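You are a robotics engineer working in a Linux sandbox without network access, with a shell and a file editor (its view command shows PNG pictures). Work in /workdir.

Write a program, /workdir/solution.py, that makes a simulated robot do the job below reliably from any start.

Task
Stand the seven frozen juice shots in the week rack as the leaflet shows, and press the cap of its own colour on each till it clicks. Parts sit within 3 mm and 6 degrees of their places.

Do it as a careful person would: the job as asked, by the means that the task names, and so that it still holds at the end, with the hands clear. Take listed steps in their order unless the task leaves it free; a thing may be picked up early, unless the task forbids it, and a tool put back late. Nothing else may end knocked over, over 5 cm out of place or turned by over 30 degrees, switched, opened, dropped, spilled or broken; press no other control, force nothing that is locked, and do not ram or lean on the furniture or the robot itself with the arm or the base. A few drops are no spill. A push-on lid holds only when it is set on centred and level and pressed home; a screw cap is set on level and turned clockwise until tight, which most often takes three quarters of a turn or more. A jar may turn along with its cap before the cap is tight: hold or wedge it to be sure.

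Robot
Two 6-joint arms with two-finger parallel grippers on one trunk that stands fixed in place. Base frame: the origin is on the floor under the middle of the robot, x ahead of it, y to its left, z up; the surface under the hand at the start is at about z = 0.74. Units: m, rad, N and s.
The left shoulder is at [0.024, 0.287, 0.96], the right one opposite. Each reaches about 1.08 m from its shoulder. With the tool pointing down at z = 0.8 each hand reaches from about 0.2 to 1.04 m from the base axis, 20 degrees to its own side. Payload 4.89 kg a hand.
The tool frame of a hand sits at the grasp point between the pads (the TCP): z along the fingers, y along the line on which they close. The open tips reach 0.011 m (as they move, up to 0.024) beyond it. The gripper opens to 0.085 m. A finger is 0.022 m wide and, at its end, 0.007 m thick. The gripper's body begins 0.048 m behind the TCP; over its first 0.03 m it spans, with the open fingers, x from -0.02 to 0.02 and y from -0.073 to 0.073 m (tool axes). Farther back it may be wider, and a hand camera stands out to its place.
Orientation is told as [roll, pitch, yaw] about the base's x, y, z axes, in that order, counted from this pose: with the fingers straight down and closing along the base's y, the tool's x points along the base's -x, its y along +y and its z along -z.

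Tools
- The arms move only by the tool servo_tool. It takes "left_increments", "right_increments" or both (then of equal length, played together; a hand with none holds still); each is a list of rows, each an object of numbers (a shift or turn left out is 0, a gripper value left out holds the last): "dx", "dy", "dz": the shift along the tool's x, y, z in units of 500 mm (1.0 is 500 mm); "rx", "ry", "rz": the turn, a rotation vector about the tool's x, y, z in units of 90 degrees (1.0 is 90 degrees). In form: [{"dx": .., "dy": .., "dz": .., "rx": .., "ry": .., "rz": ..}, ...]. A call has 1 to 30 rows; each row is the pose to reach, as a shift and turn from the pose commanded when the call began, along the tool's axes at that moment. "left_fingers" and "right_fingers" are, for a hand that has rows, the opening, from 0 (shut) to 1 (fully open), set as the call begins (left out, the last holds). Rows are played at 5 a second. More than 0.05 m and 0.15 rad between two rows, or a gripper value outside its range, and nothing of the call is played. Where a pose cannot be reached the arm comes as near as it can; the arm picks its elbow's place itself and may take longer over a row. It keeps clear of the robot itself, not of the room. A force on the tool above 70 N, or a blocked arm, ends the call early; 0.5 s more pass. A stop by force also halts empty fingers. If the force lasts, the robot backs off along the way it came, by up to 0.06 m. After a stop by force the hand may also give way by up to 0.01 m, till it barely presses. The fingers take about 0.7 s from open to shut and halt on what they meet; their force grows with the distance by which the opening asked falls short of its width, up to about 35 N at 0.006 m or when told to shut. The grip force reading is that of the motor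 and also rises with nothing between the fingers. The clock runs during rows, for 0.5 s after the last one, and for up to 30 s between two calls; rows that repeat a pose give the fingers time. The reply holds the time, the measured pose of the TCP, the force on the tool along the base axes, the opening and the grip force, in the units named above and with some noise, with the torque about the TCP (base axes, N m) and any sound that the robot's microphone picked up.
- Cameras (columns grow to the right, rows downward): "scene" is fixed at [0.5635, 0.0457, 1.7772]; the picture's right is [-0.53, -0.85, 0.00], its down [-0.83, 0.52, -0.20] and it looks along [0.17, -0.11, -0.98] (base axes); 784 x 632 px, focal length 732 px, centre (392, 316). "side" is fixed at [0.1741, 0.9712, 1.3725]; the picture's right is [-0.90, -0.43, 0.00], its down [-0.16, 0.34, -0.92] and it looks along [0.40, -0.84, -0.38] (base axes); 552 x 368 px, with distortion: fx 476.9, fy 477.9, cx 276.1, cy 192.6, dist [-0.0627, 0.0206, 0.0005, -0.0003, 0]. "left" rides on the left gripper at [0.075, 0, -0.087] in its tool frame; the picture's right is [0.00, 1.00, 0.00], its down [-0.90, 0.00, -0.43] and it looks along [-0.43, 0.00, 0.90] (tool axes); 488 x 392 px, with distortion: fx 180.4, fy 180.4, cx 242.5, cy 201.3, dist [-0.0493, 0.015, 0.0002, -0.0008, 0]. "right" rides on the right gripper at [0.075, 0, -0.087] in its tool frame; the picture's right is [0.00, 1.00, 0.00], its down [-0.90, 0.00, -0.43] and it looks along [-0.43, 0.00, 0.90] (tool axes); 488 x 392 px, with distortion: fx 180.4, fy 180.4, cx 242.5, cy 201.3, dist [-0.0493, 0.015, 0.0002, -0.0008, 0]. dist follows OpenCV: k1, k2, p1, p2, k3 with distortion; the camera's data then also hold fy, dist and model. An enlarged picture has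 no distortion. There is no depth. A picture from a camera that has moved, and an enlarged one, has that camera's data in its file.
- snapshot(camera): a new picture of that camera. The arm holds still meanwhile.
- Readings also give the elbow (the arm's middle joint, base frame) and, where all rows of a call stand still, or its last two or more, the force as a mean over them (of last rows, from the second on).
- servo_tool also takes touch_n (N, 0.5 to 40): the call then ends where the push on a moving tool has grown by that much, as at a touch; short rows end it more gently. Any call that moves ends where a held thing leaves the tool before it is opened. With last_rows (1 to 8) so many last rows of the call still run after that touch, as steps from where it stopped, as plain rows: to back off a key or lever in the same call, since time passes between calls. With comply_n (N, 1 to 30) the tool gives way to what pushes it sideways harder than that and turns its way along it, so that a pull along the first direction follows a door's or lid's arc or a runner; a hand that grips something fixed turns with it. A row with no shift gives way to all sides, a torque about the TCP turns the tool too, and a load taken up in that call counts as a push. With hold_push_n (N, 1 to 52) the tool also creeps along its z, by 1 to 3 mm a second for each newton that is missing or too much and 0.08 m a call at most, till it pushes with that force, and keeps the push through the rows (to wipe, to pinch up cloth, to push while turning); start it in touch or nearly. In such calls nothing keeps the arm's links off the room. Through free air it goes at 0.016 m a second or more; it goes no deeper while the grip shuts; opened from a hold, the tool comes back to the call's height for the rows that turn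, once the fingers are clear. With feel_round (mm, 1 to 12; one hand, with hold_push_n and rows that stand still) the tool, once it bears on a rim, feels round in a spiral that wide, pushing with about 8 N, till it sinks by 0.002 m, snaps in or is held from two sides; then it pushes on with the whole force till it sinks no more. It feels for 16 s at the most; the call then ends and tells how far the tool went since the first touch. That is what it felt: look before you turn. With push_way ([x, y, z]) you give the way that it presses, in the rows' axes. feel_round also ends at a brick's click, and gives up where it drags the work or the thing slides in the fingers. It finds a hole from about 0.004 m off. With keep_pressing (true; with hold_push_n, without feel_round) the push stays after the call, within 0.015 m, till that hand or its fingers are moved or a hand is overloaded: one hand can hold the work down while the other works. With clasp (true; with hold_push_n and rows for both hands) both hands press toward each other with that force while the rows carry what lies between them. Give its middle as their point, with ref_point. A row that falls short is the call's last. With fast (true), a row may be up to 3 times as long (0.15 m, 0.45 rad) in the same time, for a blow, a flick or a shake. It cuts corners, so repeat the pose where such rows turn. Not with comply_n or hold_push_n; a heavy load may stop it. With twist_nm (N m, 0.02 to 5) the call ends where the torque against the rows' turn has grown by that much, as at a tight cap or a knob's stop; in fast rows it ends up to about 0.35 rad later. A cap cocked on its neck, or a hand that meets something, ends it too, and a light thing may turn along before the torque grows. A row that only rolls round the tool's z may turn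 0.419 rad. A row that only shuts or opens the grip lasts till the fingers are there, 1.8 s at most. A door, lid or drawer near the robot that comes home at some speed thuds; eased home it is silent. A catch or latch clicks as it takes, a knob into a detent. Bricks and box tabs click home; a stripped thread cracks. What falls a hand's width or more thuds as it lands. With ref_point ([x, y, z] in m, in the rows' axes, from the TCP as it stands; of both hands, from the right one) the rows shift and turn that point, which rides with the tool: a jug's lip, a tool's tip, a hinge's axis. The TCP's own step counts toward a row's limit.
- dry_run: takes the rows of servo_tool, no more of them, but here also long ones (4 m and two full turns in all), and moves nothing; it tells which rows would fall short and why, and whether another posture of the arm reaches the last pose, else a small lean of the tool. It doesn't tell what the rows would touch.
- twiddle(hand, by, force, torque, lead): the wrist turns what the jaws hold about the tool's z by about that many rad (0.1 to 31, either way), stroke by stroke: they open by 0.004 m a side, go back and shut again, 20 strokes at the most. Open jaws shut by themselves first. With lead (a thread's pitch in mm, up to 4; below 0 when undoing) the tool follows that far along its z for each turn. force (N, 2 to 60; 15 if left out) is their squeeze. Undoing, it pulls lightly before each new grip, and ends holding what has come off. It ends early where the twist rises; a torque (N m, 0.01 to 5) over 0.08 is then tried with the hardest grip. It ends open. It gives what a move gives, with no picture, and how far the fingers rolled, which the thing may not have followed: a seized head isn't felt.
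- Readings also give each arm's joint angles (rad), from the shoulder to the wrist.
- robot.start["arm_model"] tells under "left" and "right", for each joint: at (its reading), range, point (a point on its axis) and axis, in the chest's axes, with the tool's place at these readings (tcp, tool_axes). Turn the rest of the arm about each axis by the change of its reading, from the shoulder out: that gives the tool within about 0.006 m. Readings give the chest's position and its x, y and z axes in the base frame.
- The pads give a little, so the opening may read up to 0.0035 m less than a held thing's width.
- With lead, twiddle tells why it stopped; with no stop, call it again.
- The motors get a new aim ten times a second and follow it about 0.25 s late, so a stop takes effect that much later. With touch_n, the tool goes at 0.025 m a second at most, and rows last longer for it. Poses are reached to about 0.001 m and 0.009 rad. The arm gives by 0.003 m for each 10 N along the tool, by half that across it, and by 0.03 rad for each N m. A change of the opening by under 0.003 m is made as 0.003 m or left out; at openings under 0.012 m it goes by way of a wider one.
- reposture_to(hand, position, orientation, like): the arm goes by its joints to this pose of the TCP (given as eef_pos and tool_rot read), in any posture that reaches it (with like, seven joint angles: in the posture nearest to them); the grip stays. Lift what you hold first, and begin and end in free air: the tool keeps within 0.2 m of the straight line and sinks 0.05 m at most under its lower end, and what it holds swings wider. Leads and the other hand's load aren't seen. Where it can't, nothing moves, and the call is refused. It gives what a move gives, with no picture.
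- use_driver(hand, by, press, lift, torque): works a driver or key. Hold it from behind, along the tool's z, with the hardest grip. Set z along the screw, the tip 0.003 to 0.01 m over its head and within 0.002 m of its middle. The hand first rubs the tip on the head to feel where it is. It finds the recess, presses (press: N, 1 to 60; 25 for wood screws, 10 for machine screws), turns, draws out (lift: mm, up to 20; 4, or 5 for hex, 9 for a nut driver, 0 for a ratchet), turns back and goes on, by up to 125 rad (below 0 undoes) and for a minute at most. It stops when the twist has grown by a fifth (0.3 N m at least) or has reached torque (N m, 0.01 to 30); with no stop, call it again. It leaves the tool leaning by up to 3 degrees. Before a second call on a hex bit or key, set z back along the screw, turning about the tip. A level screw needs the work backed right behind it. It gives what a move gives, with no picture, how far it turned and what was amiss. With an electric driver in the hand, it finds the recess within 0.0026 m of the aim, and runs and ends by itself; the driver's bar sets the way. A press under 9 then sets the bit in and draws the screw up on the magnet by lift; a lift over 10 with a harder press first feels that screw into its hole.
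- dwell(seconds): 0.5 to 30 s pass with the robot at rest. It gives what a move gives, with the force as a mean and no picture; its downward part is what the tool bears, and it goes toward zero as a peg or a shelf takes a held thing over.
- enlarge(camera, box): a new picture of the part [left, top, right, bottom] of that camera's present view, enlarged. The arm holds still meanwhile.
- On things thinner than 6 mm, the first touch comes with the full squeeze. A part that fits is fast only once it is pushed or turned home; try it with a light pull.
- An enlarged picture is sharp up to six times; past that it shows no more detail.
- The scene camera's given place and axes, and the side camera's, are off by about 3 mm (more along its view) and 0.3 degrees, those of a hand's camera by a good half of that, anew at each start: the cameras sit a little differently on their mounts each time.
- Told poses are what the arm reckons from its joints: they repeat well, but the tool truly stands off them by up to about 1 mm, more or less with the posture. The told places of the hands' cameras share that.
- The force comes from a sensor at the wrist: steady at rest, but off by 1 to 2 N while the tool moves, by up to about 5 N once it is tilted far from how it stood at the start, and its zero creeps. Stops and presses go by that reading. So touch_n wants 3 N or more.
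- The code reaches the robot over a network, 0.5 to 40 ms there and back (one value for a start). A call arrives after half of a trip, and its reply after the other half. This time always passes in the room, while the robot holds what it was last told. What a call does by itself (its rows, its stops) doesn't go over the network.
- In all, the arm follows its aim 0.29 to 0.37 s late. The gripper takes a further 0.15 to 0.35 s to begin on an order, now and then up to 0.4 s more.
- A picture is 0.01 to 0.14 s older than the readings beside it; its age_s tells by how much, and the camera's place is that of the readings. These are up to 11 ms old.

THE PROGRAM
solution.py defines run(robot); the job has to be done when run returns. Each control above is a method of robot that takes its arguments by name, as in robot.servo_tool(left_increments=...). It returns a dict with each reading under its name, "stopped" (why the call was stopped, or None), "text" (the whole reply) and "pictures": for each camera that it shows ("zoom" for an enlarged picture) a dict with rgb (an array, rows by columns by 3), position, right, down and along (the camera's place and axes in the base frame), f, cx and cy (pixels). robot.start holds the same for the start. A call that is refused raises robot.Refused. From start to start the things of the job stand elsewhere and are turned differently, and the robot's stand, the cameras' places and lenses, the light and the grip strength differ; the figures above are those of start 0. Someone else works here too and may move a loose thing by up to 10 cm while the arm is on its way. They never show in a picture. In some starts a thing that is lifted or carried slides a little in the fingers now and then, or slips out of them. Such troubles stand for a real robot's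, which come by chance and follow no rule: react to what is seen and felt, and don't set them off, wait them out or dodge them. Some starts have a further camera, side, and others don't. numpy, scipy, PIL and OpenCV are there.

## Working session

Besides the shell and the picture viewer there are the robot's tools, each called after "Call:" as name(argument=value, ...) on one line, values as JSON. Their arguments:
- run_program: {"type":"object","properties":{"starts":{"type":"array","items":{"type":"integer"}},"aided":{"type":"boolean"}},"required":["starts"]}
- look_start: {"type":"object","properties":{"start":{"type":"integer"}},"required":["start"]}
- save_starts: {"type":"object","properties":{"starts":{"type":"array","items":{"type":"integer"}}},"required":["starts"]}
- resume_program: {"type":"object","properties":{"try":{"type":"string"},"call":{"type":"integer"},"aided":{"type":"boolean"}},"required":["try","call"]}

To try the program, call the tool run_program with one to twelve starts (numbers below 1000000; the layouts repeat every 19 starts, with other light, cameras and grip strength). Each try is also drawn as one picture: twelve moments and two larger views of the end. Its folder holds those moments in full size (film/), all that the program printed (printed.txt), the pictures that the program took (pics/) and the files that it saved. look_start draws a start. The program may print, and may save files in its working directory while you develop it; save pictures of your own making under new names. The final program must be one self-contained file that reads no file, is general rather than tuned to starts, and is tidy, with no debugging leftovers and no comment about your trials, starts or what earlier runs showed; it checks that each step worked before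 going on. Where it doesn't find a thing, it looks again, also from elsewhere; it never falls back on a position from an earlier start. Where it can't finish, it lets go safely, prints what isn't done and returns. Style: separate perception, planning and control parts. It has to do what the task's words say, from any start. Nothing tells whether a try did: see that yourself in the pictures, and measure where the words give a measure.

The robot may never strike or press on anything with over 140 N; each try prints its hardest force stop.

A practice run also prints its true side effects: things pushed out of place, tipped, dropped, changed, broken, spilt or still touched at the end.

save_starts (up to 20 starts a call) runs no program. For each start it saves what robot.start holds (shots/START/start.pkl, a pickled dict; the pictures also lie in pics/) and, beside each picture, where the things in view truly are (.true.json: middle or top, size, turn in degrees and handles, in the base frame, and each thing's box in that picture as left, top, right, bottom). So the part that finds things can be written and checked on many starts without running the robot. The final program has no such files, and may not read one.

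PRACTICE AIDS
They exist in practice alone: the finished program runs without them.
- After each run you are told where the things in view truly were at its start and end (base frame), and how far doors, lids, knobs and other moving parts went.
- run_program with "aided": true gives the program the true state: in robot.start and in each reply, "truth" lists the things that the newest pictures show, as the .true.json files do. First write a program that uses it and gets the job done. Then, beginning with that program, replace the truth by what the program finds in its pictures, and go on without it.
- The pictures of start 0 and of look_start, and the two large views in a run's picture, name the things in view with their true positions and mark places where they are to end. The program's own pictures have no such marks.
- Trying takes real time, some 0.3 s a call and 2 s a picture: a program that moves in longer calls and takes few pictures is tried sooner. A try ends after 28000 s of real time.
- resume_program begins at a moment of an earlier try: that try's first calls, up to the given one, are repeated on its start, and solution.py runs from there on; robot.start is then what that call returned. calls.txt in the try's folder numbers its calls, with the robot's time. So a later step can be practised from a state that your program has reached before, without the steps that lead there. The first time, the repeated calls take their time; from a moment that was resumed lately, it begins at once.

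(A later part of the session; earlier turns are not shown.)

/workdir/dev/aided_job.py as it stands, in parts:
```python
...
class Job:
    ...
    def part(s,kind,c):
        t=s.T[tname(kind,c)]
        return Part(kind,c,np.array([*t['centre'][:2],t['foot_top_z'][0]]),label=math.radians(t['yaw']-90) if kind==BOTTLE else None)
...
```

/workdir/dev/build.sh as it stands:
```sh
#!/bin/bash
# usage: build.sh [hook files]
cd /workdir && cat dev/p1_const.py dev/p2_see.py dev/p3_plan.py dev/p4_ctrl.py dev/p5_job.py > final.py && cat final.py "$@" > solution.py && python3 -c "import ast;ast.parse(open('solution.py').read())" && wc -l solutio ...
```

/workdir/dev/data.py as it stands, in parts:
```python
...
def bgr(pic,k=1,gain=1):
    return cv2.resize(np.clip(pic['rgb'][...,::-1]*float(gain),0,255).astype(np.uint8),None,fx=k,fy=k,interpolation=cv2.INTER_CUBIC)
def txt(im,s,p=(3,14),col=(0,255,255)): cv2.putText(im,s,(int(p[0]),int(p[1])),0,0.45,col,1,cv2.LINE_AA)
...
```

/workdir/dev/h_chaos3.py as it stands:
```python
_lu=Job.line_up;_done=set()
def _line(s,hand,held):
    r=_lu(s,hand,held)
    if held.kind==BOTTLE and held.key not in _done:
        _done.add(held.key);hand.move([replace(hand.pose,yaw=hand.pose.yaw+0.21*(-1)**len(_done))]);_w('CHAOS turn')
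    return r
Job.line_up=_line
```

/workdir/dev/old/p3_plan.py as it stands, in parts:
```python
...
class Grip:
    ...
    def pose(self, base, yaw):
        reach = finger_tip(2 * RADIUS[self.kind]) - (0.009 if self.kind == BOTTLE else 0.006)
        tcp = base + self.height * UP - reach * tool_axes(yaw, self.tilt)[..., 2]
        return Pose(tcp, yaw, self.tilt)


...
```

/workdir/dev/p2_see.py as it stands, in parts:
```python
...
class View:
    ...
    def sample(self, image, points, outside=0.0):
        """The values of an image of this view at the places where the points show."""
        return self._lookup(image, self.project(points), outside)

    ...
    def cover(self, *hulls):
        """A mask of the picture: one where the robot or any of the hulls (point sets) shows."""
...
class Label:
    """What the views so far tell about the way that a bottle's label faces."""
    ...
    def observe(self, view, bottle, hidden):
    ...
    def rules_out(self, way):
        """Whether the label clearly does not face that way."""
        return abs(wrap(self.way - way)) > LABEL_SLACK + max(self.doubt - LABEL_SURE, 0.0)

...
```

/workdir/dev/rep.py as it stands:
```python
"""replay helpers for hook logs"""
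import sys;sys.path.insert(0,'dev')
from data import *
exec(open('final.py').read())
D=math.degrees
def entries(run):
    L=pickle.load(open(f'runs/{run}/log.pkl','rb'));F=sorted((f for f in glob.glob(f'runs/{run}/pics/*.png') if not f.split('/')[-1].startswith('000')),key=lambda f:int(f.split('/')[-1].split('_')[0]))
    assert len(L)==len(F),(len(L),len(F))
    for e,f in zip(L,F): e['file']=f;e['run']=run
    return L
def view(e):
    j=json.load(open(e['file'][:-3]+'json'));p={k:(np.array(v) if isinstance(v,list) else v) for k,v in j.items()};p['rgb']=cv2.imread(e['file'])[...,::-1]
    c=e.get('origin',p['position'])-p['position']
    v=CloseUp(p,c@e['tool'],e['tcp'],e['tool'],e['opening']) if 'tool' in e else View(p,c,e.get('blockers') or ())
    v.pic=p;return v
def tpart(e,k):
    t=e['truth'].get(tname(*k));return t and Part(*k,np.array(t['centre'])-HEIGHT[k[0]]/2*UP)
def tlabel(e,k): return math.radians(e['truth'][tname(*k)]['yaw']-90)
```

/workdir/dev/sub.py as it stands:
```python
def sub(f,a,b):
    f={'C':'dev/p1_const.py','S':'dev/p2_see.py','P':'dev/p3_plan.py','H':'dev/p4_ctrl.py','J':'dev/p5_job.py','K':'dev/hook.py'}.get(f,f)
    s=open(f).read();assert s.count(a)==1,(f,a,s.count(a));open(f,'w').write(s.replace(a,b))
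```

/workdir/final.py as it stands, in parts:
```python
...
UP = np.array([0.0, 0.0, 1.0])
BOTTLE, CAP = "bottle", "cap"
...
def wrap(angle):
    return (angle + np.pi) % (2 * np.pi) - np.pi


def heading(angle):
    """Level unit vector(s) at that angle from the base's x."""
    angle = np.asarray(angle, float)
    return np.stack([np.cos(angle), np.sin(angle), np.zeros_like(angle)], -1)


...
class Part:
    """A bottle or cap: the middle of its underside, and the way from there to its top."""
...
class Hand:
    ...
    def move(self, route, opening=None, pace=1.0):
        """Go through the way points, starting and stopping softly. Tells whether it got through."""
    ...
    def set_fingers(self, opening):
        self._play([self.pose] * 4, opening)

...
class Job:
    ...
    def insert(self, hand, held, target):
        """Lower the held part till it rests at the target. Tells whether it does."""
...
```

Call:
run_program(starts=[205,201,209,204], aided=true)

```text
start 205: the program ran to its end; ended at 1059 s after 519 calls; force stops 0; side effects: none; picture: runs/020_start205/film.png
truly, at the start (base frame, m): week rack middle [0.716, -0.106, 0.755], turned 92.0 degrees; ginger shot bottle middle [0.688, 0.128, 0.781], turned 86.0 degrees; kale shot bottle middle [0.575, 0.012, 0.781], turned -124.0 degrees; beet shot bottle middle [0.704, 0.215, 0.781], turned -133.0 degrees; carrot shot bottle middle [0.58, -0.076, 0.781], turned 130.0 degrees; coconut shot bottle middle [0.515, 0.141, 0.781], turned -2.0 degrees; berry shot bottle middle [0.884, 0.226, 0.781], turned -135.0 degrees; melon shot bottle middle [0.635, 0.213, 0.781], turned -55.0 degrees; yellow bottle cap middle [0.692, -0.296, 0.748], turned -139.0 degrees; green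 bottle cap middle [0.445, -0.272, 0.748], turned 146.0 degrees; purple bottle cap middle [0.516, -0.222, 0.748], turned 113.0 degrees; orange bottle cap middle [0.636, -0.436, 0.748], turned -4.0 degrees; white bottle cap middle [0.548, -0.152, 0.748], turned 63.0 degrees; red bottle cap middle [0.504, -0.082, 0.748], turned -171.0 degrees; pink bottle cap middle [0.603, -0.313, 0.748], turned 25.0 degrees; pulp cup middle [0.69, 0.318, 0.793], turned -90.0 degrees
truly, at the end (base frame, m): week rack middle [0.717, -0.106, 0.755], turned 92.0 degrees; ginger shot bottle middle [0.684, -0.196, 0.789], turned 91.0 degrees; kale shot bottle middle [0.682, -0.138, 0.789], turned 93.0 degrees; beet shot bottle middle [0.681, -0.077, 0.789], turned 92.0 degrees; carrot shot bottle middle [0.678, -0.018, 0.789], turned 92.0 degrees; coconut shot bottle middle [0.742, -0.165, 0.789], turned 92.0 degrees; berry shot bottle middle [0.739, -0.106, 0.789], turned 104.0 degrees; melon shot bottle middle [0.74, -0.045, 0.789], turned 91.0 degrees; yellow bottle cap middle [0.684, -0.196, 0.825], turned -138.0 degrees; green bottle cap middle [0.682, -0.138, 0.825], turned 146.0 degrees; purple bottle cap middle [0.681, -0.077, 0.825], turned 113.0 degrees; orange bottle cap middle [0.678, -0.018, 0.825], turned 81.0 degrees; white bottle cap middle [0.742, -0.165, 0.825], turned 63.0 degrees; red bottle cap middle [0.739, -0.106, 0.825], turned -171.0 degrees; pink bottle cap middle [0.74, -0.045, 0.825], turned 25.0 degrees; hopper middle [0.565, 0.39, 0.766], turned -90.0 degrees
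[31] yellow bottle: its label does not face the front
[77] green bottle: its label does not face the front
[132] purple bottle: its label does not face the front
[181] orange bottle: its label does not face the front
[333] white bottle: its label does not face the front
[413] pink bottle: its label does not face the front
[434] pink bottle: its label does not face the front
[519] All seven shots stand in the rack with their caps on.
[519] final 1.6/-1/36 1.3/1/36 0.2/0/36 1.1/0/36 1.1/0/36 2.2/12/36 1.1/-1/36

start 201: the program ran to its end; ended at 911 s after 432 calls; force stops 0; side effects: none; picture: runs/020_start201/film.png
truly, at the start (base frame, m): week rack middle [0.853, -0.021, 0.755], turned -96.0 degrees; ginger shot bottle middle [0.619, -0.047, 0.781], turned 57.0 degrees; kale shot bottle middle [0.974, 0.342, 0.781], turned 18.0 degrees; beet shot bottle middle [1.03, 0.24, 0.781], turned -20.0 degrees; carrot shot bottle middle [0.717, 0.039, 0.781], turned 124.0 degrees; coconut shot bottle middle [0.928, 0.249, 0.781], turned -152.0 degrees; berry shot bottle middle [0.653, 0.192, 0.781], turned 20.0 degrees; melon shot bottle middle [0.71, 0.18, 0.781], turned -91.0 degrees; yellow bottle cap middle [0.722, -0.223, 0.748], turned -159.0 degrees; green bottle cap middle [0.722, -0.096, 0.748], turned -79.0 degrees; purple bottle cap middle [0.697, -0.158, 0.748], turned -10.0 degrees; orange bottle cap middle [0.873, -0.206, 0.748], turned -80.0 degrees; white bottle cap middle [0.667, -0.233, 0.748], turned -50.0 degrees; red bottle cap middle [0.746, -0.282, 0.748], turned 157.0 degrees; pink bottle cap middle [0.955, -0.31, 0.748], turned -103.0 degrees; hopper middle [0.715, 0.44, 0.766], turned -90.0 degrees
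truly, at the end (base frame, m): week rack middle [0.854, -0.021, 0.755], turned -96.0 degrees; ginger shot bottle middle [0.898, 0.066, 0.789], turned -96.0 degrees; kale shot bottle middle [0.893, 0.004, 0.789], turned -84.0 degrees; beet shot bottle middle [0.886, -0.055, 0.789], turned -109.0 degrees; carrot shot bottle middle [0.879, -0.115, 0.789], turned -96.0 degrees; coconut shot bottle middle [0.836, 0.042, 0.789], turned -104.0 degrees; berry shot bottle middle [0.831, -0.019, 0.789], turned -96.0 degrees; melon shot bottle middle [0.823, -0.078, 0.789], turned -107.0 degrees; yellow bottle cap middle [0.898, 0.066, 0.825], turned -145.0 degrees; green bottle cap middle [0.893, 0.004, 0.825], turned -79.0 degrees; purple bottle cap middle [0.886, -0.055, 0.825], turned -9.0 degrees; orange bottle cap middle [0.879, -0.115, 0.825], turned -70.0 degrees; white bottle cap middle [0.836, 0.042, 0.825], turned -50.0 degrees; red bottle cap middle [0.831, -0.019, 0.825], turned 157.0 degrees; pink bottle cap middle [0.823, -0.078, 0.825], turned -103.0 degrees; hopper middle [0.715, 0.44, 0.766], turned -90.0 degrees
[35] yellow bottle: its label does not face the front
[154] orange bottle: its label does not face the front
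[307] red bottle: its label does not face the front
[318] red bottle: it is not where it should be
[432] All seven shots stand in the rack with their caps on.
[432] final 1.2/0/36 1.6/12/36 0.6/-13/36 0.9/0/36 0.9/-8/36 1.0/0/36 0.9/-11/36

start 209: the program ran to its end; ended at 968 s after 455 calls; force stops 0; side effects: none; picture: runs/020_start209/film.png
truly, at the start (base frame, m): week rack middle [0.853, -0.082, 0.755], turned -86.0 degrees; ginger shot bottle middle [0.871, 0.202, 0.781], turned -126.0 degrees; kale shot bottle middle [0.556, 0.099, 0.781], turned -90.0 degrees; beet shot bottle middle [0.809, 0.239, 0.781], turned 179.0 degrees; carrot shot bottle middle [0.697, -0.068, 0.781], turned 145.0 degrees; coconut shot bottle middle [0.744, 0.137, 0.781], turned 68.0 degrees; berry shot bottle middle [0.666, -0.003, 0.781], turned -162.0 degrees; melon shot bottle middle [0.918, 0.114, 0.781], turned -171.0 degrees; yellow bottle cap middle [0.819, -0.266, 0.748], turned 35.0 degrees; green bottle cap middle [0.612, -0.176, 0.748], turned 57.0 degrees; purple bottle cap middle [0.734, -0.259, 0.748], turned -4.0 degrees; orange bottle cap middle [0.898, -0.272, 0.748], turned -6.0 degrees; white bottle cap middle [0.538, -0.169, 0.748], turned 129.0 degrees; red bottle cap middle [0.871, -0.326, 0.748], turned -95.0 degrees; pink bottle cap middle [0.733, -0.163, 0.748], turned -74.0 degrees; hopper middle [0.715, 0.39, 0.766], turned -90.0 degrees
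truly, at the end (base frame, m): week rack middle [0.854, -0.082, 0.755], turned -86.0 degrees; ginger shot bottle middle [0.883, 0.01, 0.789], turned -88.0 degrees; kale shot bottle middle [0.886, -0.051, 0.789], turned -74.0 degrees; beet shot bottle middle [0.892, -0.11, 0.789], turned -99.0 degrees; carrot shot bottle middle [0.895, -0.169, 0.789], turned -74.0 degrees; coconut shot bottle middle [0.827, -0.023, 0.789], turned -84.0 degrees; berry shot bottle middle [0.831, -0.084, 0.789], turned -85.0 degrees; melon shot bottle middle [0.834, -0.144, 0.789], turned -96.0 degrees; yellow bottle cap middle [0.883, 0.01, 0.825], turned 65.0 degrees; green bottle cap middle [0.886, -0.051, 0.825], turned 57.0 degrees; purple bottle cap middle [0.892, -0.11, 0.825], turned -7.0 degrees; orange bottle cap middle [0.895, -0.169, 0.825], turned -6.0 degrees; white bottle cap middle [0.827, -0.023, 0.825], turned 131.0 degrees; red bottle cap middle [0.831, -0.084, 0.825], turned -95.0 degrees; pink bottle cap middle [0.834, -0.144, 0.825], turned -75.0 degrees; hopper middle [0.715, 0.39, 0.766], turned -90.0 degrees
[28] yellow bottle: its label does not face the front
[141] yellow cap: it is not where it should be
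[261] white bottle: its label does not face the front
[274] white bottle: it slipped out of the fingers
[332] red bottle: its label does not face the front
[341] red bottle: it is not where it should be
[455] All seven shots stand in the rack with their caps on.
[455] final 0.4/-2/36 1.6/12/36 1.1/-13/36 0.4/12/36 1.4/2/36 1.0/1/36 0.5/-10/36

start 204: the program ran to its end; ended at 897 s after 463 calls; force stops 0; side effects: none; picture: runs/020_start204/film.png
truly, at the start (base frame, m): week rack middle [0.757, -0.045, 0.755], turned -96.0 degrees; ginger shot bottle middle [0.57, 0.268, 0.781], turned -142.0 degrees; kale shot bottle middle [0.74, 0.185, 0.781], turned 156.0 degrees; beet shot bottle middle [0.582, 0.33, 0.781], turned 163.0 degrees; carrot shot bottle middle [0.807, 0.193, 0.781], turned -100.0 degrees; coconut shot bottle middle [0.58, 0.101, 0.781], turned 152.0 degrees; berry shot bottle middle [0.602, 0.175, 0.781], turned -74.0 degrees; melon shot bottle middle [0.633, 0.028, 0.781], turned 108.0 degrees; yellow bottle cap middle [0.783, -0.314, 0.748], turned 172.0 degrees; green bottle cap middle [0.539, -0.097, 0.748], turned -59.0 degrees; purple bottle cap middle [0.771, -0.227, 0.748], turned 10.0 degrees; orange bottle cap middle [0.642, -0.234, 0.748], turned 154.0 degrees; white bottle cap middle [0.478, -0.154, 0.748], turned -90.0 degrees; red bottle cap middle [0.626, -0.045, 0.748], turned -153.0 degrees; pink bottle cap middle [0.687, -0.338, 0.748], turned -87.0 degrees; pulp cup middle [0.74, 0.368, 0.793], turned -90.0 degrees
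truly, at the end (base frame, m): week rack middle [0.757, -0.045, 0.755], turned -96.0 degrees; ginger shot bottle middle [0.802, 0.041, 0.789], turned -96.0 degrees; kale shot bottle middle [0.796, -0.019, 0.789], turned -97.0 degrees; beet shot bottle middle [0.788, -0.079, 0.789], turned -108.0 degrees; carrot shot bottle middle [0.783, -0.139, 0.789], turned -84.0 degrees; coconut shot bottle middle [0.74, 0.016, 0.789], turned -106.0 degrees; berry shot bottle middle [0.734, -0.043, 0.789], turned -95.0 degrees; melon shot bottle middle [0.727, -0.103, 0.789], turned -97.0 degrees; yellow bottle cap middle [0.802, 0.041, 0.825], turned 173.0 degrees; green bottle cap middle [0.796, -0.019, 0.825], turned -48.0 degrees; purple bottle cap middle [0.788, -0.079, 0.825], turned 10.0 degrees; orange bottle cap middle [0.783, -0.139, 0.825], turned 153.0 degrees; white bottle cap middle [0.74, 0.016, 0.825], turned -91.0 degrees; red bottle cap middle [0.734, -0.043, 0.825], turned -153.0 degrees; pink bottle cap middle [0.727, -0.103, 0.825], turned -86.0 degrees; hopper middle [0.615, 0.44, 0.766], turned -90.0 degrees
[26] yellow bottle: its label does not face the front
[74] green bottle: its label does not face the front
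[88] green bottle: it slipped out of the fingers
[322] red bottle: its label does not face the front
[334] red bottle: it is not where it should be
[377] pink bottle: its label does not face the front
[463] All seven shots stand in the rack with their caps on.
[463] final 0.8/0/36 1.1/-1/36 0.8/-12/36 1.0/12/36 1.3/-10/36 1.0/1/36 0.8/-1/36
```

```bash
cd /workdir && for r in 201 209; do grep -A7 CHAOS runs/020_start$r/trace.txt | grep -E 'CHAOS|confirm' | cut -c1-130 | head -22; done
cat > dev/t56.py <<'EOF'
import sys;sys.path.insert(0,'dev')
from rep import *
rows=[]
for run,cs in(('020_start201',('green','purple','white','pink')),('020_start209',('green','orange'))):
  seen=set()
  for e in entries(run):
    if e.get('tag')=='confirm' and e['res'] and e['res'][0]==BOTTLE and e['res'][1] in cs and Part(*e['res']).sunk and e['res'][1] not in seen:
        b=Part(*e['res']);seen.add(b.colour);v=view(e);tl=tlabel(e,b.key)
        W=tl+np.radians(np.arange(-180,180,0.75));Z=np.linspace(0.06,0.018,84)
        P=b.base+0.0178*heading(W)[None]+Z[:,None,None]*UP
        im=np.clip(v.sample(v.rgb,P)*1.5,0,255).astype(np.uint8)[...,::-1].copy()
        im=cv2.resize(im,None,fx=1.25,fy=1.6)
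        L=Label(b.colour);L.observe(v,b,v.cover());g=np.full((107,im.shape[1],3),255,np.uint8)
        for i,w in enumerate(W): cv2.circle(g,(int(i*1.25),int(53-45*L.votes[int(round(D(w)))%360])),1,(0,0,0))
        cv2.line(g,(0,53),(900,53),(200,200,200))
        for s in(-1,1): x=int(300+s*L.width/2/0.6);cv2.line(g,(x,0),(x,107),(0,0,255))
        txt(im,f"{run} {e['n']} {D(wrap(L.way-tl)):.0f} {D(L.doubt):.0f}");x=np.vstack([im,g])
        rows.append(np.hstack([cv2.resize(bgr(v.pic),(300,x.shape[0])),x]))
cv2.imwrite('v/lab3.png',np.vstack([np.hstack(rows[i:i+2]) for i in range(0,len(rows),2)]))
EOF
python3 dev/t56.py
```

```text
[25] CHAOS turn
[33]   confirm 0.005 standing 0.68 d(1.3 -0.9 0.0) err(1.4 -0.4 0.0) lab 5 doubt 6
[35]   confirm 0.006 standing 0.65 d(-1.1 1.1 0.0) err(0.3 0.7 0.0) lab 1 doubt 2
[73] CHAOS turn
[81]   confirm 0.005 standing 0.70 d(0.9 -0.6 0.0) err(0.2 0.6 0.0) lab -11 doubt 2
[87]   confirm 0.012 standing 0.70 d(0.4 0.0 0.0) err(0.5 0.0 0.0) lab 0 doubt 1
[112] CHAOS turn
[120]   confirm 0.005 standing 0.72 d(1.1 -0.4 0.0) err(0.1 -0.5 0.0) lab 11 doubt 2
[127]   confirm 0.006 standing 0.66 d(-1.5 -1.3 0.0) err(-1.0 -0.4 0.0) lab 0 doubt 2
[130]   confirm 0.012 standing 0.66 d(1.1 0.8 0.0) err(0.1 0.3 0.0) lab 0 doubt 2
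[142] CHAOS turn
[150]   confirm 0.005 standing 0.64 d(1.1 0.6 0.0) err(1.1 -0.8 0.0) lab -15 doubt 10
[152]   confirm 0.006 standing 0.67 d(-0.9 -0.2 0.0) err(0.2 -0.9 0.0) lab -3 doubt 3
[154]   confirm 0.006 standing 0.67 d(0.0 0.0 0.0) err(0.2 -0.9 0.0) lab -1 doubt 2
[276] CHAOS turn
[282]   confirm 0.005 standing 0.59 d(0.7 0.2 0.0) err(0.9 0.3 0.0) lab 11 doubt 2
[290]   confirm 0.012 standing 0.71 d(0.8 0.9 0.0) err(1.2 0.1 0.0) lab -1 doubt 1
[293]   confirm 0.005 standing 0.69 d(-0.2 0.0 0.0) err(1.0 0.1 0.0) lab -1 doubt 1
[298] CHAOS turn
[307]   confirm 0.005 standing 0.69 d(-0.2 -1.1 0.0) err(0.5 -0.8 0.0) lab -1 doubt 3
[315]   confirm 0.012 standing 0.71 d(-1.9 -0.6 0.0) err(-1.2 0.4 0.0) lab 0 doubt 1
[356] CHAOS turn
[20] CHAOS turn
[26]   confirm 0.005 standing 0.67 d(-0.4 0.4 0.0) err(-0.7 -0.2 0.0) lab 3 doubt 4
[28]   confirm 0.006 standing 0.64 d(-0.4 -0.2 0.0) err(-1.1 -0.4 0.0) lab 3 doubt 3
[64] CHAOS turn
[71]   confirm 0.005 standing 0.70 d(-0.9 -0.6 0.0) err(-1.2 0.1 0.0) lab -11 doubt 3
[77]   confirm 0.012 standing 0.71 d(-0.7 -0.8 0.0) err(-0.7 -0.6 0.0) lab 0 doubt 2
[82]   confirm 0.005 standing 0.68 d(-0.2 0.2 0.0) err(-0.9 -0.4 0.0) lab 0 doubt 1
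[103] CHAOS turn
[109]   confirm 0.005 standing 0.73 d(0.7 -0.4 0.0) err(-0.6 -0.9 0.0) lab 11 doubt 2
[115]   confirm 0.006 standing 0.69 d(0.0 0.4 0.0) err(0.7 0.4 0.0) lab 0 doubt 3
[117]   confirm 0.012 standing 0.69 d(0.0 -0.4 0.0) err(0.7 0.1 0.0) lab -0 doubt 2
[125] CHAOS turn
[132]   confirm 0.005 standing 0.69 d(0.4 -0.4 0.0) err(0.0 -0.1 0.0) lab -12 doubt 3
[138]   confirm 0.012 standing 0.72 d(0.4 0.2 0.0) err(0.5 -0.4 0.0)
[254] CHAOS turn
[261]   confirm 0.005 standing 0.72 d(0.8 0.0 0.0) err(-0.4 -0.1 0.0) lab 3 doubt 2
[269]   confirm 0.012 standing 0.61 d(0.2 0.9 0.0) err(0.6 -0.4 0.0) lab 1 doubt 0
[324] CHAOS turn
[330]   confirm 0.005 standing 0.70 d(-0.6 -0.2 0.0) err(0.2 -0.6 0.0) lab -4 doubt 5
[332]   confirm 0.006 standing 0.68 d(-0.2 0.0 0.0) err(-0.0 -0.6 0.0) lab -0 doubt 1
[382] CHAOS turn
[388]   confirm 0.005 standing 0.57 d(-0.0 -0.4 0.0) err(-0.2 -0.0 0.0) lab 9 doubt 2
```

View /workdir/v/lab3.png

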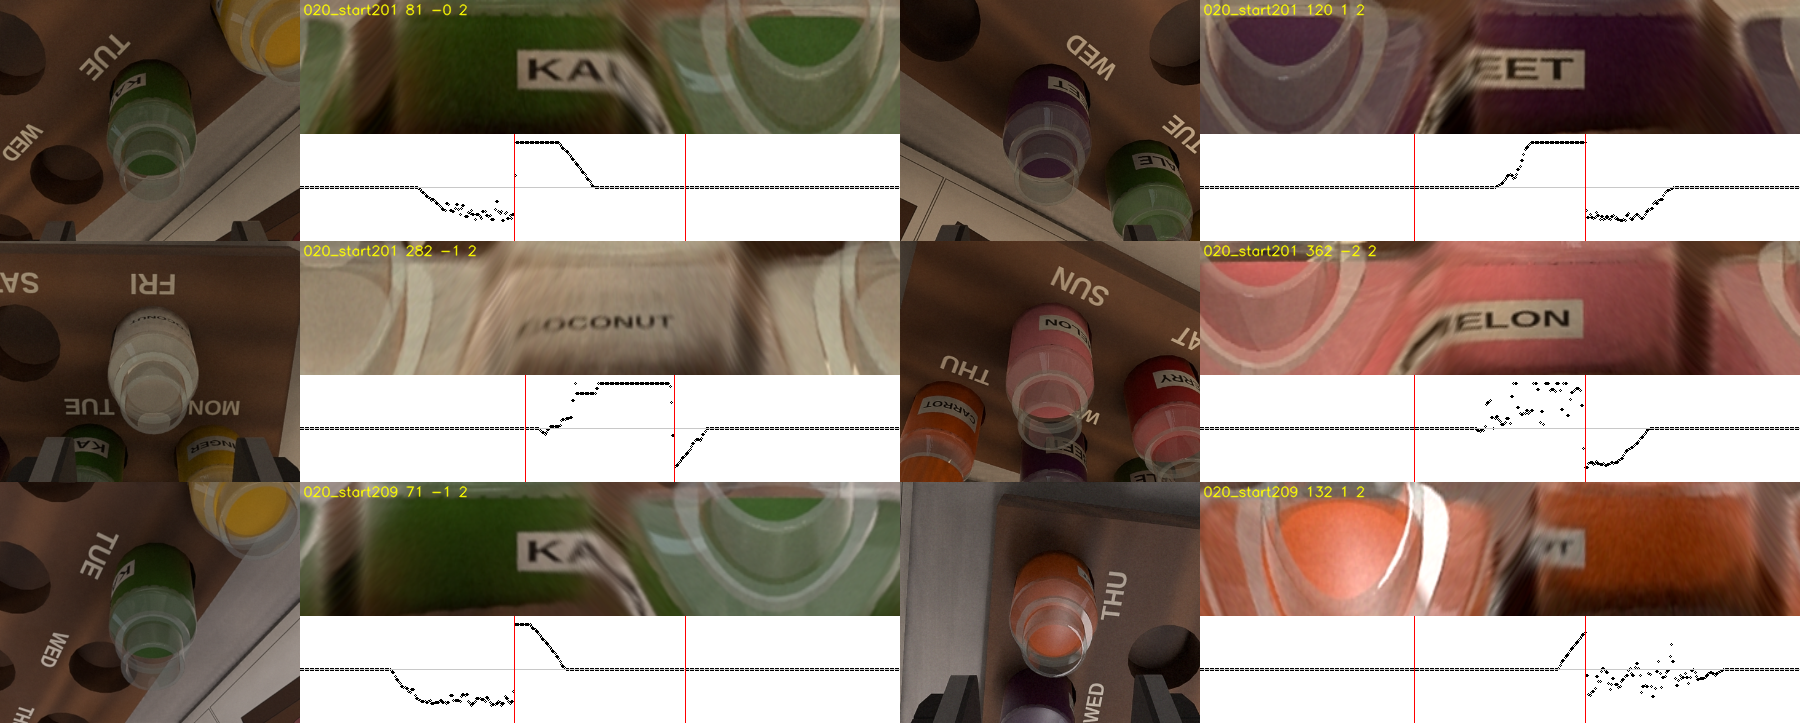

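```bash
cd /workdir && python3 - <<'EOF'
import sys;sys.path.insert(0,'/workdir/dev')
from sub import sub
sub('J','''            if part.label.rules_out(bench.front):
                turn = np.clip(wrap(bench.front - part.label.way), -0.1, 0.1)
                hand.move([replace(hand.pose, yaw=hand.pose.yaw + turn)])
                part.label.turn(turn)
''','''            turn = 0.0
            if part.label.rules_out(bench.front):
                turn = np.clip(wrap(bench.front - part.label.way), -0.1, 0.1)
                hand.move([replace(hand.pose, yaw=hand.pose.yaw + turn)])
            part.label.turn(turn)
''')
sub('S','"""The bottle was turned, and may have slid too: what was known is now a mere hint."""','"""The bottle is handled and turned. As it may slide, what was known is a mere hint."""')
EOF
dev/build.sh dev/hook.py dev/h_chaos3.py
```

```text
2133 solution.py
```

Call:
run_program(starts=[205,201,209,204], aided=true)

```text
start 205: the program ran to its end; ended at 1052 s after 514 calls; force stops 0; side effects: none; picture: runs/021_start205/film.png
truly, at the start (base frame, m): week rack middle [0.716, -0.106, 0.755], turned 92.0 degrees; ginger shot bottle middle [0.688, 0.128, 0.781], turned 86.0 degrees; kale shot bottle middle [0.575, 0.012, 0.781], turned -124.0 degrees; beet shot bottle middle [0.704, 0.215, 0.781], turned -133.0 degrees; carrot shot bottle middle [0.58, -0.076, 0.781], turned 130.0 degrees; coconut shot bottle middle [0.515, 0.141, 0.781], turned -2.0 degrees; berry shot bottle middle [0.884, 0.226, 0.781], turned -135.0 degrees; melon shot bottle middle [0.635, 0.213, 0.781], turned -55.0 degrees; yellow bottle cap middle [0.692, -0.296, 0.748], turned -139.0 degrees; green bottle cap middle [0.445, -0.272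, 0.748], turned 146.0 degrees; purple bottle cap middle [0.516, -0.222, 0.748], turned 113.0 degrees; orange bottle cap middle [0.636, -0.436, 0.748], turned -4.0 degrees; white bottle cap middle [0.548, -0.152, 0.748], turned 63.0 degrees; red bottle cap middle [0.504, -0.082, 0.748], turned -171.0 degrees; pink bottle cap middle [0.603, -0.313, 0.748], turned 25.0 degrees; pulp cup middle [0.69, 0.318, 0.793], turned -90.0 degrees
truly, at the end (base frame, m): week rack middle [0.717, -0.106, 0.755], turned 92.0 degrees; ginger shot bottle middle [0.684, -0.197, 0.789], turned 91.0 degrees; kale shot bottle middle [0.682, -0.138, 0.789], turned 93.0 degrees; beet shot bottle middle [0.68, -0.078, 0.789], turned 93.0 degrees; carrot shot bottle middle [0.679, -0.018, 0.789], turned 92.0 degrees; coconut shot bottle middle [0.742, -0.165, 0.789], turned 92.0 degrees; berry shot bottle middle [0.74, -0.105, 0.789], turned 92.0 degrees; melon shot bottle middle [0.738, -0.046, 0.789], turned 92.0 degrees; yellow bottle cap middle [0.684, -0.197, 0.825], turned -139.0 degrees; green bottle cap middle [0.682, -0.138, 0.825], turned 146.0 degrees; purple bottle cap middle [0.68, -0.078, 0.825], turned 113.0 degrees; orange bottle cap middle [0.679, -0.018, 0.825], turned 81.0 degrees; white bottle cap middle [0.742, -0.165, 0.825], turned 63.0 degrees; red bottle cap middle [0.74, -0.105, 0.825], turned -171.0 degrees; pink bottle cap middle [0.738, -0.046, 0.825], turned 25.0 degrees; hopper middle [0.565, 0.39, 0.766], turned -90.0 degrees
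[31] yellow bottle: its label does not face the front
[83] green bottle: its label does not face the front
[134] purple bottle: its label does not face the front
[186] orange bottle: its label does not face the front
[325] white bottle: its label does not face the front
[376] red bottle: its label does not face the front
[426] pink bottle: its label does not face the front
[514] All seven shots stand in the rack with their caps on.
[514] final 1.2/-1/36 1.3/1/36 1.2/1/36 0.7/0/36 1.1/0/36 1.0/0/36 1.2/0/36

start 201: the program ran to its end; ended at 1125 s after 547 calls; force stops 0; side effects: none; picture: runs/021_start201/film.png
truly, at the start (base frame, m): week rack middle [0.853, -0.021, 0.755], turned -96.0 degrees; ginger shot bottle middle [0.619, -0.047, 0.781], turned 57.0 degrees; kale shot bottle middle [0.974, 0.342, 0.781], turned 18.0 degrees; beet shot bottle middle [1.03, 0.24, 0.781], turned -20.0 degrees; carrot shot bottle middle [0.717, 0.039, 0.781], turned 124.0 degrees; coconut shot bottle middle [0.928, 0.249, 0.781], turned -152.0 degrees; berry shot bottle middle [0.653, 0.192, 0.781], turned 20.0 degrees; melon shot bottle middle [0.71, 0.18, 0.781], turned -91.0 degrees; yellow bottle cap middle [0.722, -0.223, 0.748], turned -159.0 degrees; green bottle cap middle [0.722, -0.096, 0.748], turned -79.0 degrees; purple bottle cap middle [0.697, -0.158, 0.748], turned -10.0 degrees; orange bottle cap middle [0.873, -0.206, 0.748], turned -80.0 degrees; white bottle cap middle [0.667, -0.233, 0.748], turned -50.0 degrees; red bottle cap middle [0.746, -0.282, 0.748], turned 157.0 degrees; pink bottle cap middle [0.955, -0.31, 0.748], turned -103.0 degrees; hopper middle [0.715, 0.44, 0.766], turned -90.0 degrees
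truly, at the end (base frame, m): week rack middle [0.855, -0.023, 0.755], turned -98.0 degrees; ginger shot bottle middle [0.904, 0.061, 0.789], turned -97.0 degrees; kale shot bottle middle [0.894, 0.001, 0.789], turned -98.0 degrees; beet shot bottle middle [0.886, -0.059, 0.789], turned -98.0 degrees; carrot shot bottle middle [0.877, -0.118, 0.789], turned -99.0 degrees; coconut shot bottle middle [0.841, 0.04, 0.789], turned -98.0 degrees; berry shot bottle middle [0.831, -0.018, 0.789], turned -96.0 degrees; melon shot bottle middle [0.823, -0.079, 0.789], turned -99.0 degrees; yellow bottle cap middle [0.904, 0.061, 0.825], turned -161.0 degrees; green bottle cap middle [0.894, 0.001, 0.825], turned -81.0 degrees; purple bottle cap middle [0.886, -0.059, 0.825], turned -16.0 degrees; orange bottle cap middle [0.877, -0.118, 0.825], turned -69.0 degrees; white bottle cap middle [0.841, 0.04, 0.825], turned -50.0 degrees; red bottle cap middle [0.831, -0.018, 0.825], turned 157.0 degrees; pink bottle cap middle [0.823, -0.079, 0.825], turned -108.0 degrees; hopper middle [0.715, 0.44, 0.766], turned -90.0 degrees
[34] yellow bottle: its label does not face the front
[81] green bottle: its label does not face the front
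[143] purple bottle: its label does not face the front
[201] orange bottle: its label does not face the front
[293] orange cap: it is not where it should be
[339] white bottle: its label does not face the front
[383] red bottle: its label does not face the front
[394] red bottle: it is not where it should be
[440] pink bottle: its label does not face the front
[451] pink bottle: it is not where it should be
[547] All seven shots stand in the rack with their caps on.
[547] final 1.8/1/36 0.9/0/36 1.5/0/36 1.0/-1/36 1.4/0/36 1.7/2/36 0.1/-1/36

start 209: the program ran to its end; ended at 1318 s after 624 calls; force stops 0; side effects: none; picture: runs/021_start209/film.png
truly, at the start (base frame, m): week rack middle [0.853, -0.082, 0.755], turned -86.0 degrees; ginger shot bottle middle [0.871, 0.202, 0.781], turned -126.0 degrees; kale shot bottle middle [0.556, 0.099, 0.781], turned -90.0 degrees; beet shot bottle middle [0.809, 0.239, 0.781], turned 179.0 degrees; carrot shot bottle middle [0.697, -0.068, 0.781], turned 145.0 degrees; coconut shot bottle middle [0.744, 0.137, 0.781], turned 68.0 degrees; berry shot bottle middle [0.666, -0.003, 0.781], turned -162.0 degrees; melon shot bottle middle [0.918, 0.114, 0.781], turned -171.0 degrees; yellow bottle cap middle [0.819, -0.266, 0.748], turned 35.0 degrees; green bottle cap middle [0.612, -0.176, 0.748], turned 57.0 degrees; purple bottle cap middle [0.734, -0.259, 0.748], turned -4.0 degrees; orange bottle cap middle [0.898, -0.272, 0.748], turned -6.0 degrees; white bottle cap middle [0.538, -0.169, 0.748], turned 129.0 degrees; red bottle cap middle [0.871, -0.326, 0.748], turned -95.0 degrees; pink bottle cap middle [0.733, -0.163, 0.748], turned -74.0 degrees; hopper middle [0.715, 0.39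, 0.766], turned -90.0 degrees
truly, at the end (base frame, m): week rack middle [0.854, -0.082, 0.755], turned -86.0 degrees; ginger shot bottle middle [0.882, 0.009, 0.789], turned -89.0 degrees; kale shot bottle middle [0.888, -0.05, 0.789], turned -87.0 degrees; beet shot bottle middle [0.891, -0.11, 0.789], turned -88.0 degrees; carrot shot bottle middle [0.895, -0.17, 0.789], turned -86.0 degrees; coconut shot bottle middle [0.825, -0.025, 0.789], turned -88.0 degrees; berry shot bottle middle [0.829, -0.084, 0.789], turned -86.0 degrees; melon shot bottle middle [0.834, -0.143, 0.789], turned -85.0 degrees; yellow bottle cap middle [0.882, 0.009, 0.825], turned 36.0 degrees; green bottle cap middle [0.888, -0.05, 0.825], turned 48.0 degrees; purple bottle cap middle [0.891, -0.11, 0.825], turned -4.0 degrees; orange bottle cap middle [0.895, -0.17, 0.825], turned -6.0 degrees; white bottle cap middle [0.825, -0.025, 0.825], turned 129.0 degrees; red bottle cap middle [0.829, -0.084, 0.825], turned -95.0 degrees; pink bottle cap middle [0.834, -0.143, 0.825], turned -79.0 degrees; hopper middle [0.715, 0.39, 0.766], turned -90.0 degrees
[37] yellow bottle: its label does not face the front
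[82] green bottle: its label does not face the front
[137] purple bottle: its label does not face the front
[187] orange bottle: its label does not face the front
[238] green cap: it is not where it should be
[333] white bottle: its label does not face the front
[353] white bottle: its label does not face the front
[399] red bottle: its label does not face the front
[408] red bottle: it is not where it should be
[447] pink bottle: the hand is empty
[447] pink bottle: it could not be lifted
[465] pink bottle: the hand is empty
[465] pink bottle: it could not be lifted
[531] pink bottle: its label does not face the front
[624] All seven shots stand in the rack with their caps on.
[624] final 1.4/-3/36 1.2/-1/36 0.5/-2/36 0.7/0/36 1.5/-2/36 1.1/0/36 0.6/1/36

start 204: the program ran to its end; ended at 970 s after 489 calls; force stops 0; side effects: none; picture: runs/021_start204/film.png
truly, at the start (base frame, m): week rack middle [0.757, -0.045, 0.755], turned -96.0 degrees; ginger shot bottle middle [0.57, 0.268, 0.781], turned -142.0 degrees; kale shot bottle middle [0.74, 0.185, 0.781], turned 156.0 degrees; beet shot bottle middle [0.582, 0.33, 0.781], turned 163.0 degrees; carrot shot bottle middle [0.807, 0.193, 0.781], turned -100.0 degrees; coconut shot bottle middle [0.58, 0.101, 0.781], turned 152.0 degrees; berry shot bottle middle [0.602, 0.175, 0.781], turned -74.0 degrees; melon shot bottle middle [0.633, 0.028, 0.781], turned 108.0 degrees; yellow bottle cap middle [0.783, -0.314, 0.748], turned 172.0 degrees; green bottle cap middle [0.539, -0.097, 0.748], turned -59.0 degrees; purple bottle cap middle [0.771, -0.227, 0.748], turned 10.0 degrees; orange bottle cap middle [0.642, -0.234, 0.748], turned 154.0 degrees; white bottle cap middle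 [0.478, -0.154, 0.748], turned -90.0 degrees; red bottle cap middle [0.626, -0.045, 0.748], turned -153.0 degrees; pink bottle cap middle [0.687, -0.338, 0.748], turned -87.0 degrees; pulp cup middle [0.74, 0.368, 0.793], turned -90.0 degrees
truly, at the end (base frame, m): week rack middle [0.758, -0.045, 0.755], turned -96.0 degrees; ginger shot bottle middle [0.802, 0.04, 0.789], turned -96.0 degrees; kale shot bottle middle [0.795, -0.02, 0.789], turned -96.0 degrees; beet shot bottle middle [0.789, -0.08, 0.789], turned -95.0 degrees; carrot shot bottle middle [0.783, -0.139, 0.789], turned -95.0 degrees; coconut shot bottle middle [0.741, 0.016, 0.789], turned -96.0 degrees; berry shot bottle middle [0.733, -0.042, 0.789], turned -97.0 degrees; melon shot bottle middle [0.728, -0.103, 0.789], turned -94.0 degrees; yellow bottle cap middle [0.802, 0.04, 0.825], turned 172.0 degrees; green bottle cap middle [0.795, -0.02, 0.825], turned -59.0 degrees; purple bottle cap middle [0.789, -0.08, 0.825], turned -15.0 degrees; orange bottle cap middle [0.783, -0.139, 0.825], turned 153.0 degrees; white bottle cap middle [0.741, 0.016, 0.825], turned -90.0 degrees; red bottle cap middle [0.733, -0.042, 0.825], turned -153.0 degrees; pink bottle cap middle [0.728, -0.103, 0.825], turned -87.0 degrees; hopper middle [0.615, 0.44, 0.766], turned -90.0 degrees
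[32] yellow bottle: its label does not face the front
[77] green bottle: its label does not face the front
[128] purple bottle: its label does not face the front
[173] orange bottle: its label does not face the front
[307] white bottle: its label does not face the front
[346] red bottle: its label does not face the front
[394] pink bottle: its label does not face the front
[402] pink bottle: it is not where it should be
[489] All seven shots stand in the rack with their caps on.
[489] final 0.9/0/36 1.5/0/36 1.6/1/36 0.9/1/36 1.3/0/36 1.2/-1/36 0.8/2/36
```

```bash
cd /workdir && awk -F'[][]' '$2>=428 && $2<=532' runs/021_start209/trace.txt | cut -c1-210
```

```text
[431]   insert True miss (0.2 0.2 -0.1)
[435]   confirm 0.005 standing 0.72 d(-1.1 -0.2 0.0) err(-1.2 -0.3 0.0) lab -1 doubt 2
[437] pink bottle t=775
[439]   recognise pink bottle 0.02 standing 0.63 lying 0.33 err(-0.1 -0.3 0.0) lab -2 doubt 2
[439]  hop left tilt 34>34 yaw -60>26 cost 1.2 seat True
[441]   confirm 0.012 standing 0.51 d(-0.6 0.0 0.0) err(-0.7 -0.3 0.0) lab -1 doubt 1
[443]   confirm 0.005 standing 0.59 d(0.2 -0.8 0.0) err(-0.5 -1.1 0.0) lab -1 doubt 1
[445]    ! stopped in row 7 (left hand): the held thing left the tool; the commanded pose is now the  [] F [-1.1, 0.9, 0.0] [0.9133, 0.1206, 0.9105]
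[447] >>> pink bottle: the hand is empty
[447] >>> pink bottle: it could not be lifted
[449]   survey OFF pink bottleerr(-20.0 -3.0 23.0) TILT90
[449] pink bottle t=795
[452]   recognise pink bottle 0.02 standing 0.33 lying 0.61 AXIS [-0.91 -0.42  0.  ] err(-0.2 -0.4 -0.5) TILT90
[455]   confirm 0.005 lying 0.57 d(-1.1 -0.2 0.0) err(-1.4 -0.4 -0.5) TILT90
[455]  hop left tilt -10>-10 yaw 24>0 cost 1.4 seat False
[457]   confirm 0.012 lying 0.51 d(0.9 0.2 0.0) err(-0.4 -0.4 -0.5) TILT90
[461]   confirm 0.005 lying 0.60 d(0.1 0.4 0.0) err(-0.4 0.2 -0.5) TILT90
[463]    ! stopped in row 7 (left hand): the held thing left the tool; the commanded pose is now the  [] F [-1.4, 0.2, 0.8] [0.8571, 0.0856, 0.881]
[465] >>> pink bottle: the hand is empty
[465] >>> pink bottle: it could not be lifted
[468]   survey OFF pink bottleerr(10.5 6.0 23.0) TILT90
[468] pink bottle t=826
[471]   recognise pink bottle 0.02 standing 0.30 lying 0.62 AXIS [-0.96 -0.26  0.  ] err(0.5 0.2 -0.5) TILT90
[473]   confirm 0.005 lying 0.64 d(0.1 -0.4 0.0) err(0.5 0.2 -0.5) TILT90
[481]   survey OFF pink bottleerr(-3.1 31.1 0.5) TILT90
[481] pink bottle t=855
[483]   recognise pink bottle 0.02 standing 0.28 lying 0.31 NONE
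[485]   recognise pink bottle 0.028 standing 0.30 lying 0.60 AXIS [-0.97 -0.26  0.  ] err(-0.9 0.1 0.5) TILT90
[487]   confirm 0.005 lying 0.56 d(-0.6 0.8 0.0) err(-1.5 0.9 0.5) TILT90
[490]    ~~MOVED melon shot bottle [0.829, 0.079, 0.757] -> [0.829, 0.087, 0.757] tilt 90 yaw -75.0 -75.0
[494]   survey OFF pink bottleerr(-4.1 22.8 0.5) TILT90
[494] pink bottle t=881
[496]   recognise pink bottle 0.02 standing 0.23 lying 0.60 AXIS [-0.97 -0.25  0.  ] err(-0.9 -0.8 0.5) TILT90
[498]   confirm 0.005 lying 0.54 d(-0.5 0.8 0.0) err(-1.4 -0.2 0.5) TILT90
[498]  hop left tilt 40>-50 yaw 15>40 cost 3.6 seat False
[500]   confirm 0.012 lying 0.58 d(0.7 -0.4 0.0) err(-0.6 -0.6 0.5) TILT90
[503]   confirm 0.005 lying 0.71 d(0.6 -0.2 0.0) err(-0.1 -0.6 0.5) TILT90
[507]    lower 0.1141 4.0 touch [0.768  0.1271 0.7978]
[511] pink bottle t=914
[513]   recognise pink bottle 0.02 standing 0.59 lying 0.31 err(-0.3 -0.4 0.0) lab 1 doubt 3
[513]  hop right tilt 10>10 yaw 20>39 cost 0.5 seat True
[516]   confirm 0.012 standing 0.60 d(0.7 0.0 0.0) err(0.4 -0.4 0.0) lab -0 doubt 2
[519]   confirm 0.005 standing 0.62 d(-0.2 0.0 0.0) err(0.3 -0.4 0.0) lab -1 doubt 1
[523]   held held 0.69 rack 0.77 hole 0.86 err(-1.0 -0.8 0.9) lab -2 seat err(-0.6 -0.5) REL(0.4 0.3)
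[524] CHAOS turn
[527]    lower 0.0248 8.0 touch [ 0.8333 -0.1443  0.8162]
[527]   insert True miss (-0.4 0.2 -0.9)
[531]   confirm 0.005 standing 0.58 d(2.2 0.4 0.0) err(0.9 0.3 0.0) lab -2 doubt 2
[531] >>> pink bottle: its label does not face the front
```

```bash
cd /workdir && python3 - <<'EOF'
import sys;sys.path.insert(0,'/workdir/dev')
from sub import sub
sub('J','''            hand.reach.mishaps.append(hand.pose)
            if hand.holding:
                self.put_back''','''            hand.reach.mishaps.append(hand.pose)
            if hand.holding:
                hand.set_fingers(0.0)       # fingers that have lost their part take time to shut
            if hand.holding:
                self.put_back''')
EOF
dev/build.sh; awk 'length>100{print FILENAME": "FNR": "length}' final.py; python3 dev/t50.py; diff final.py solution.py && echo clean
```

```text
2038 solution.py
unused ['__getitem__']
attrs []
undefined set()
clean
```

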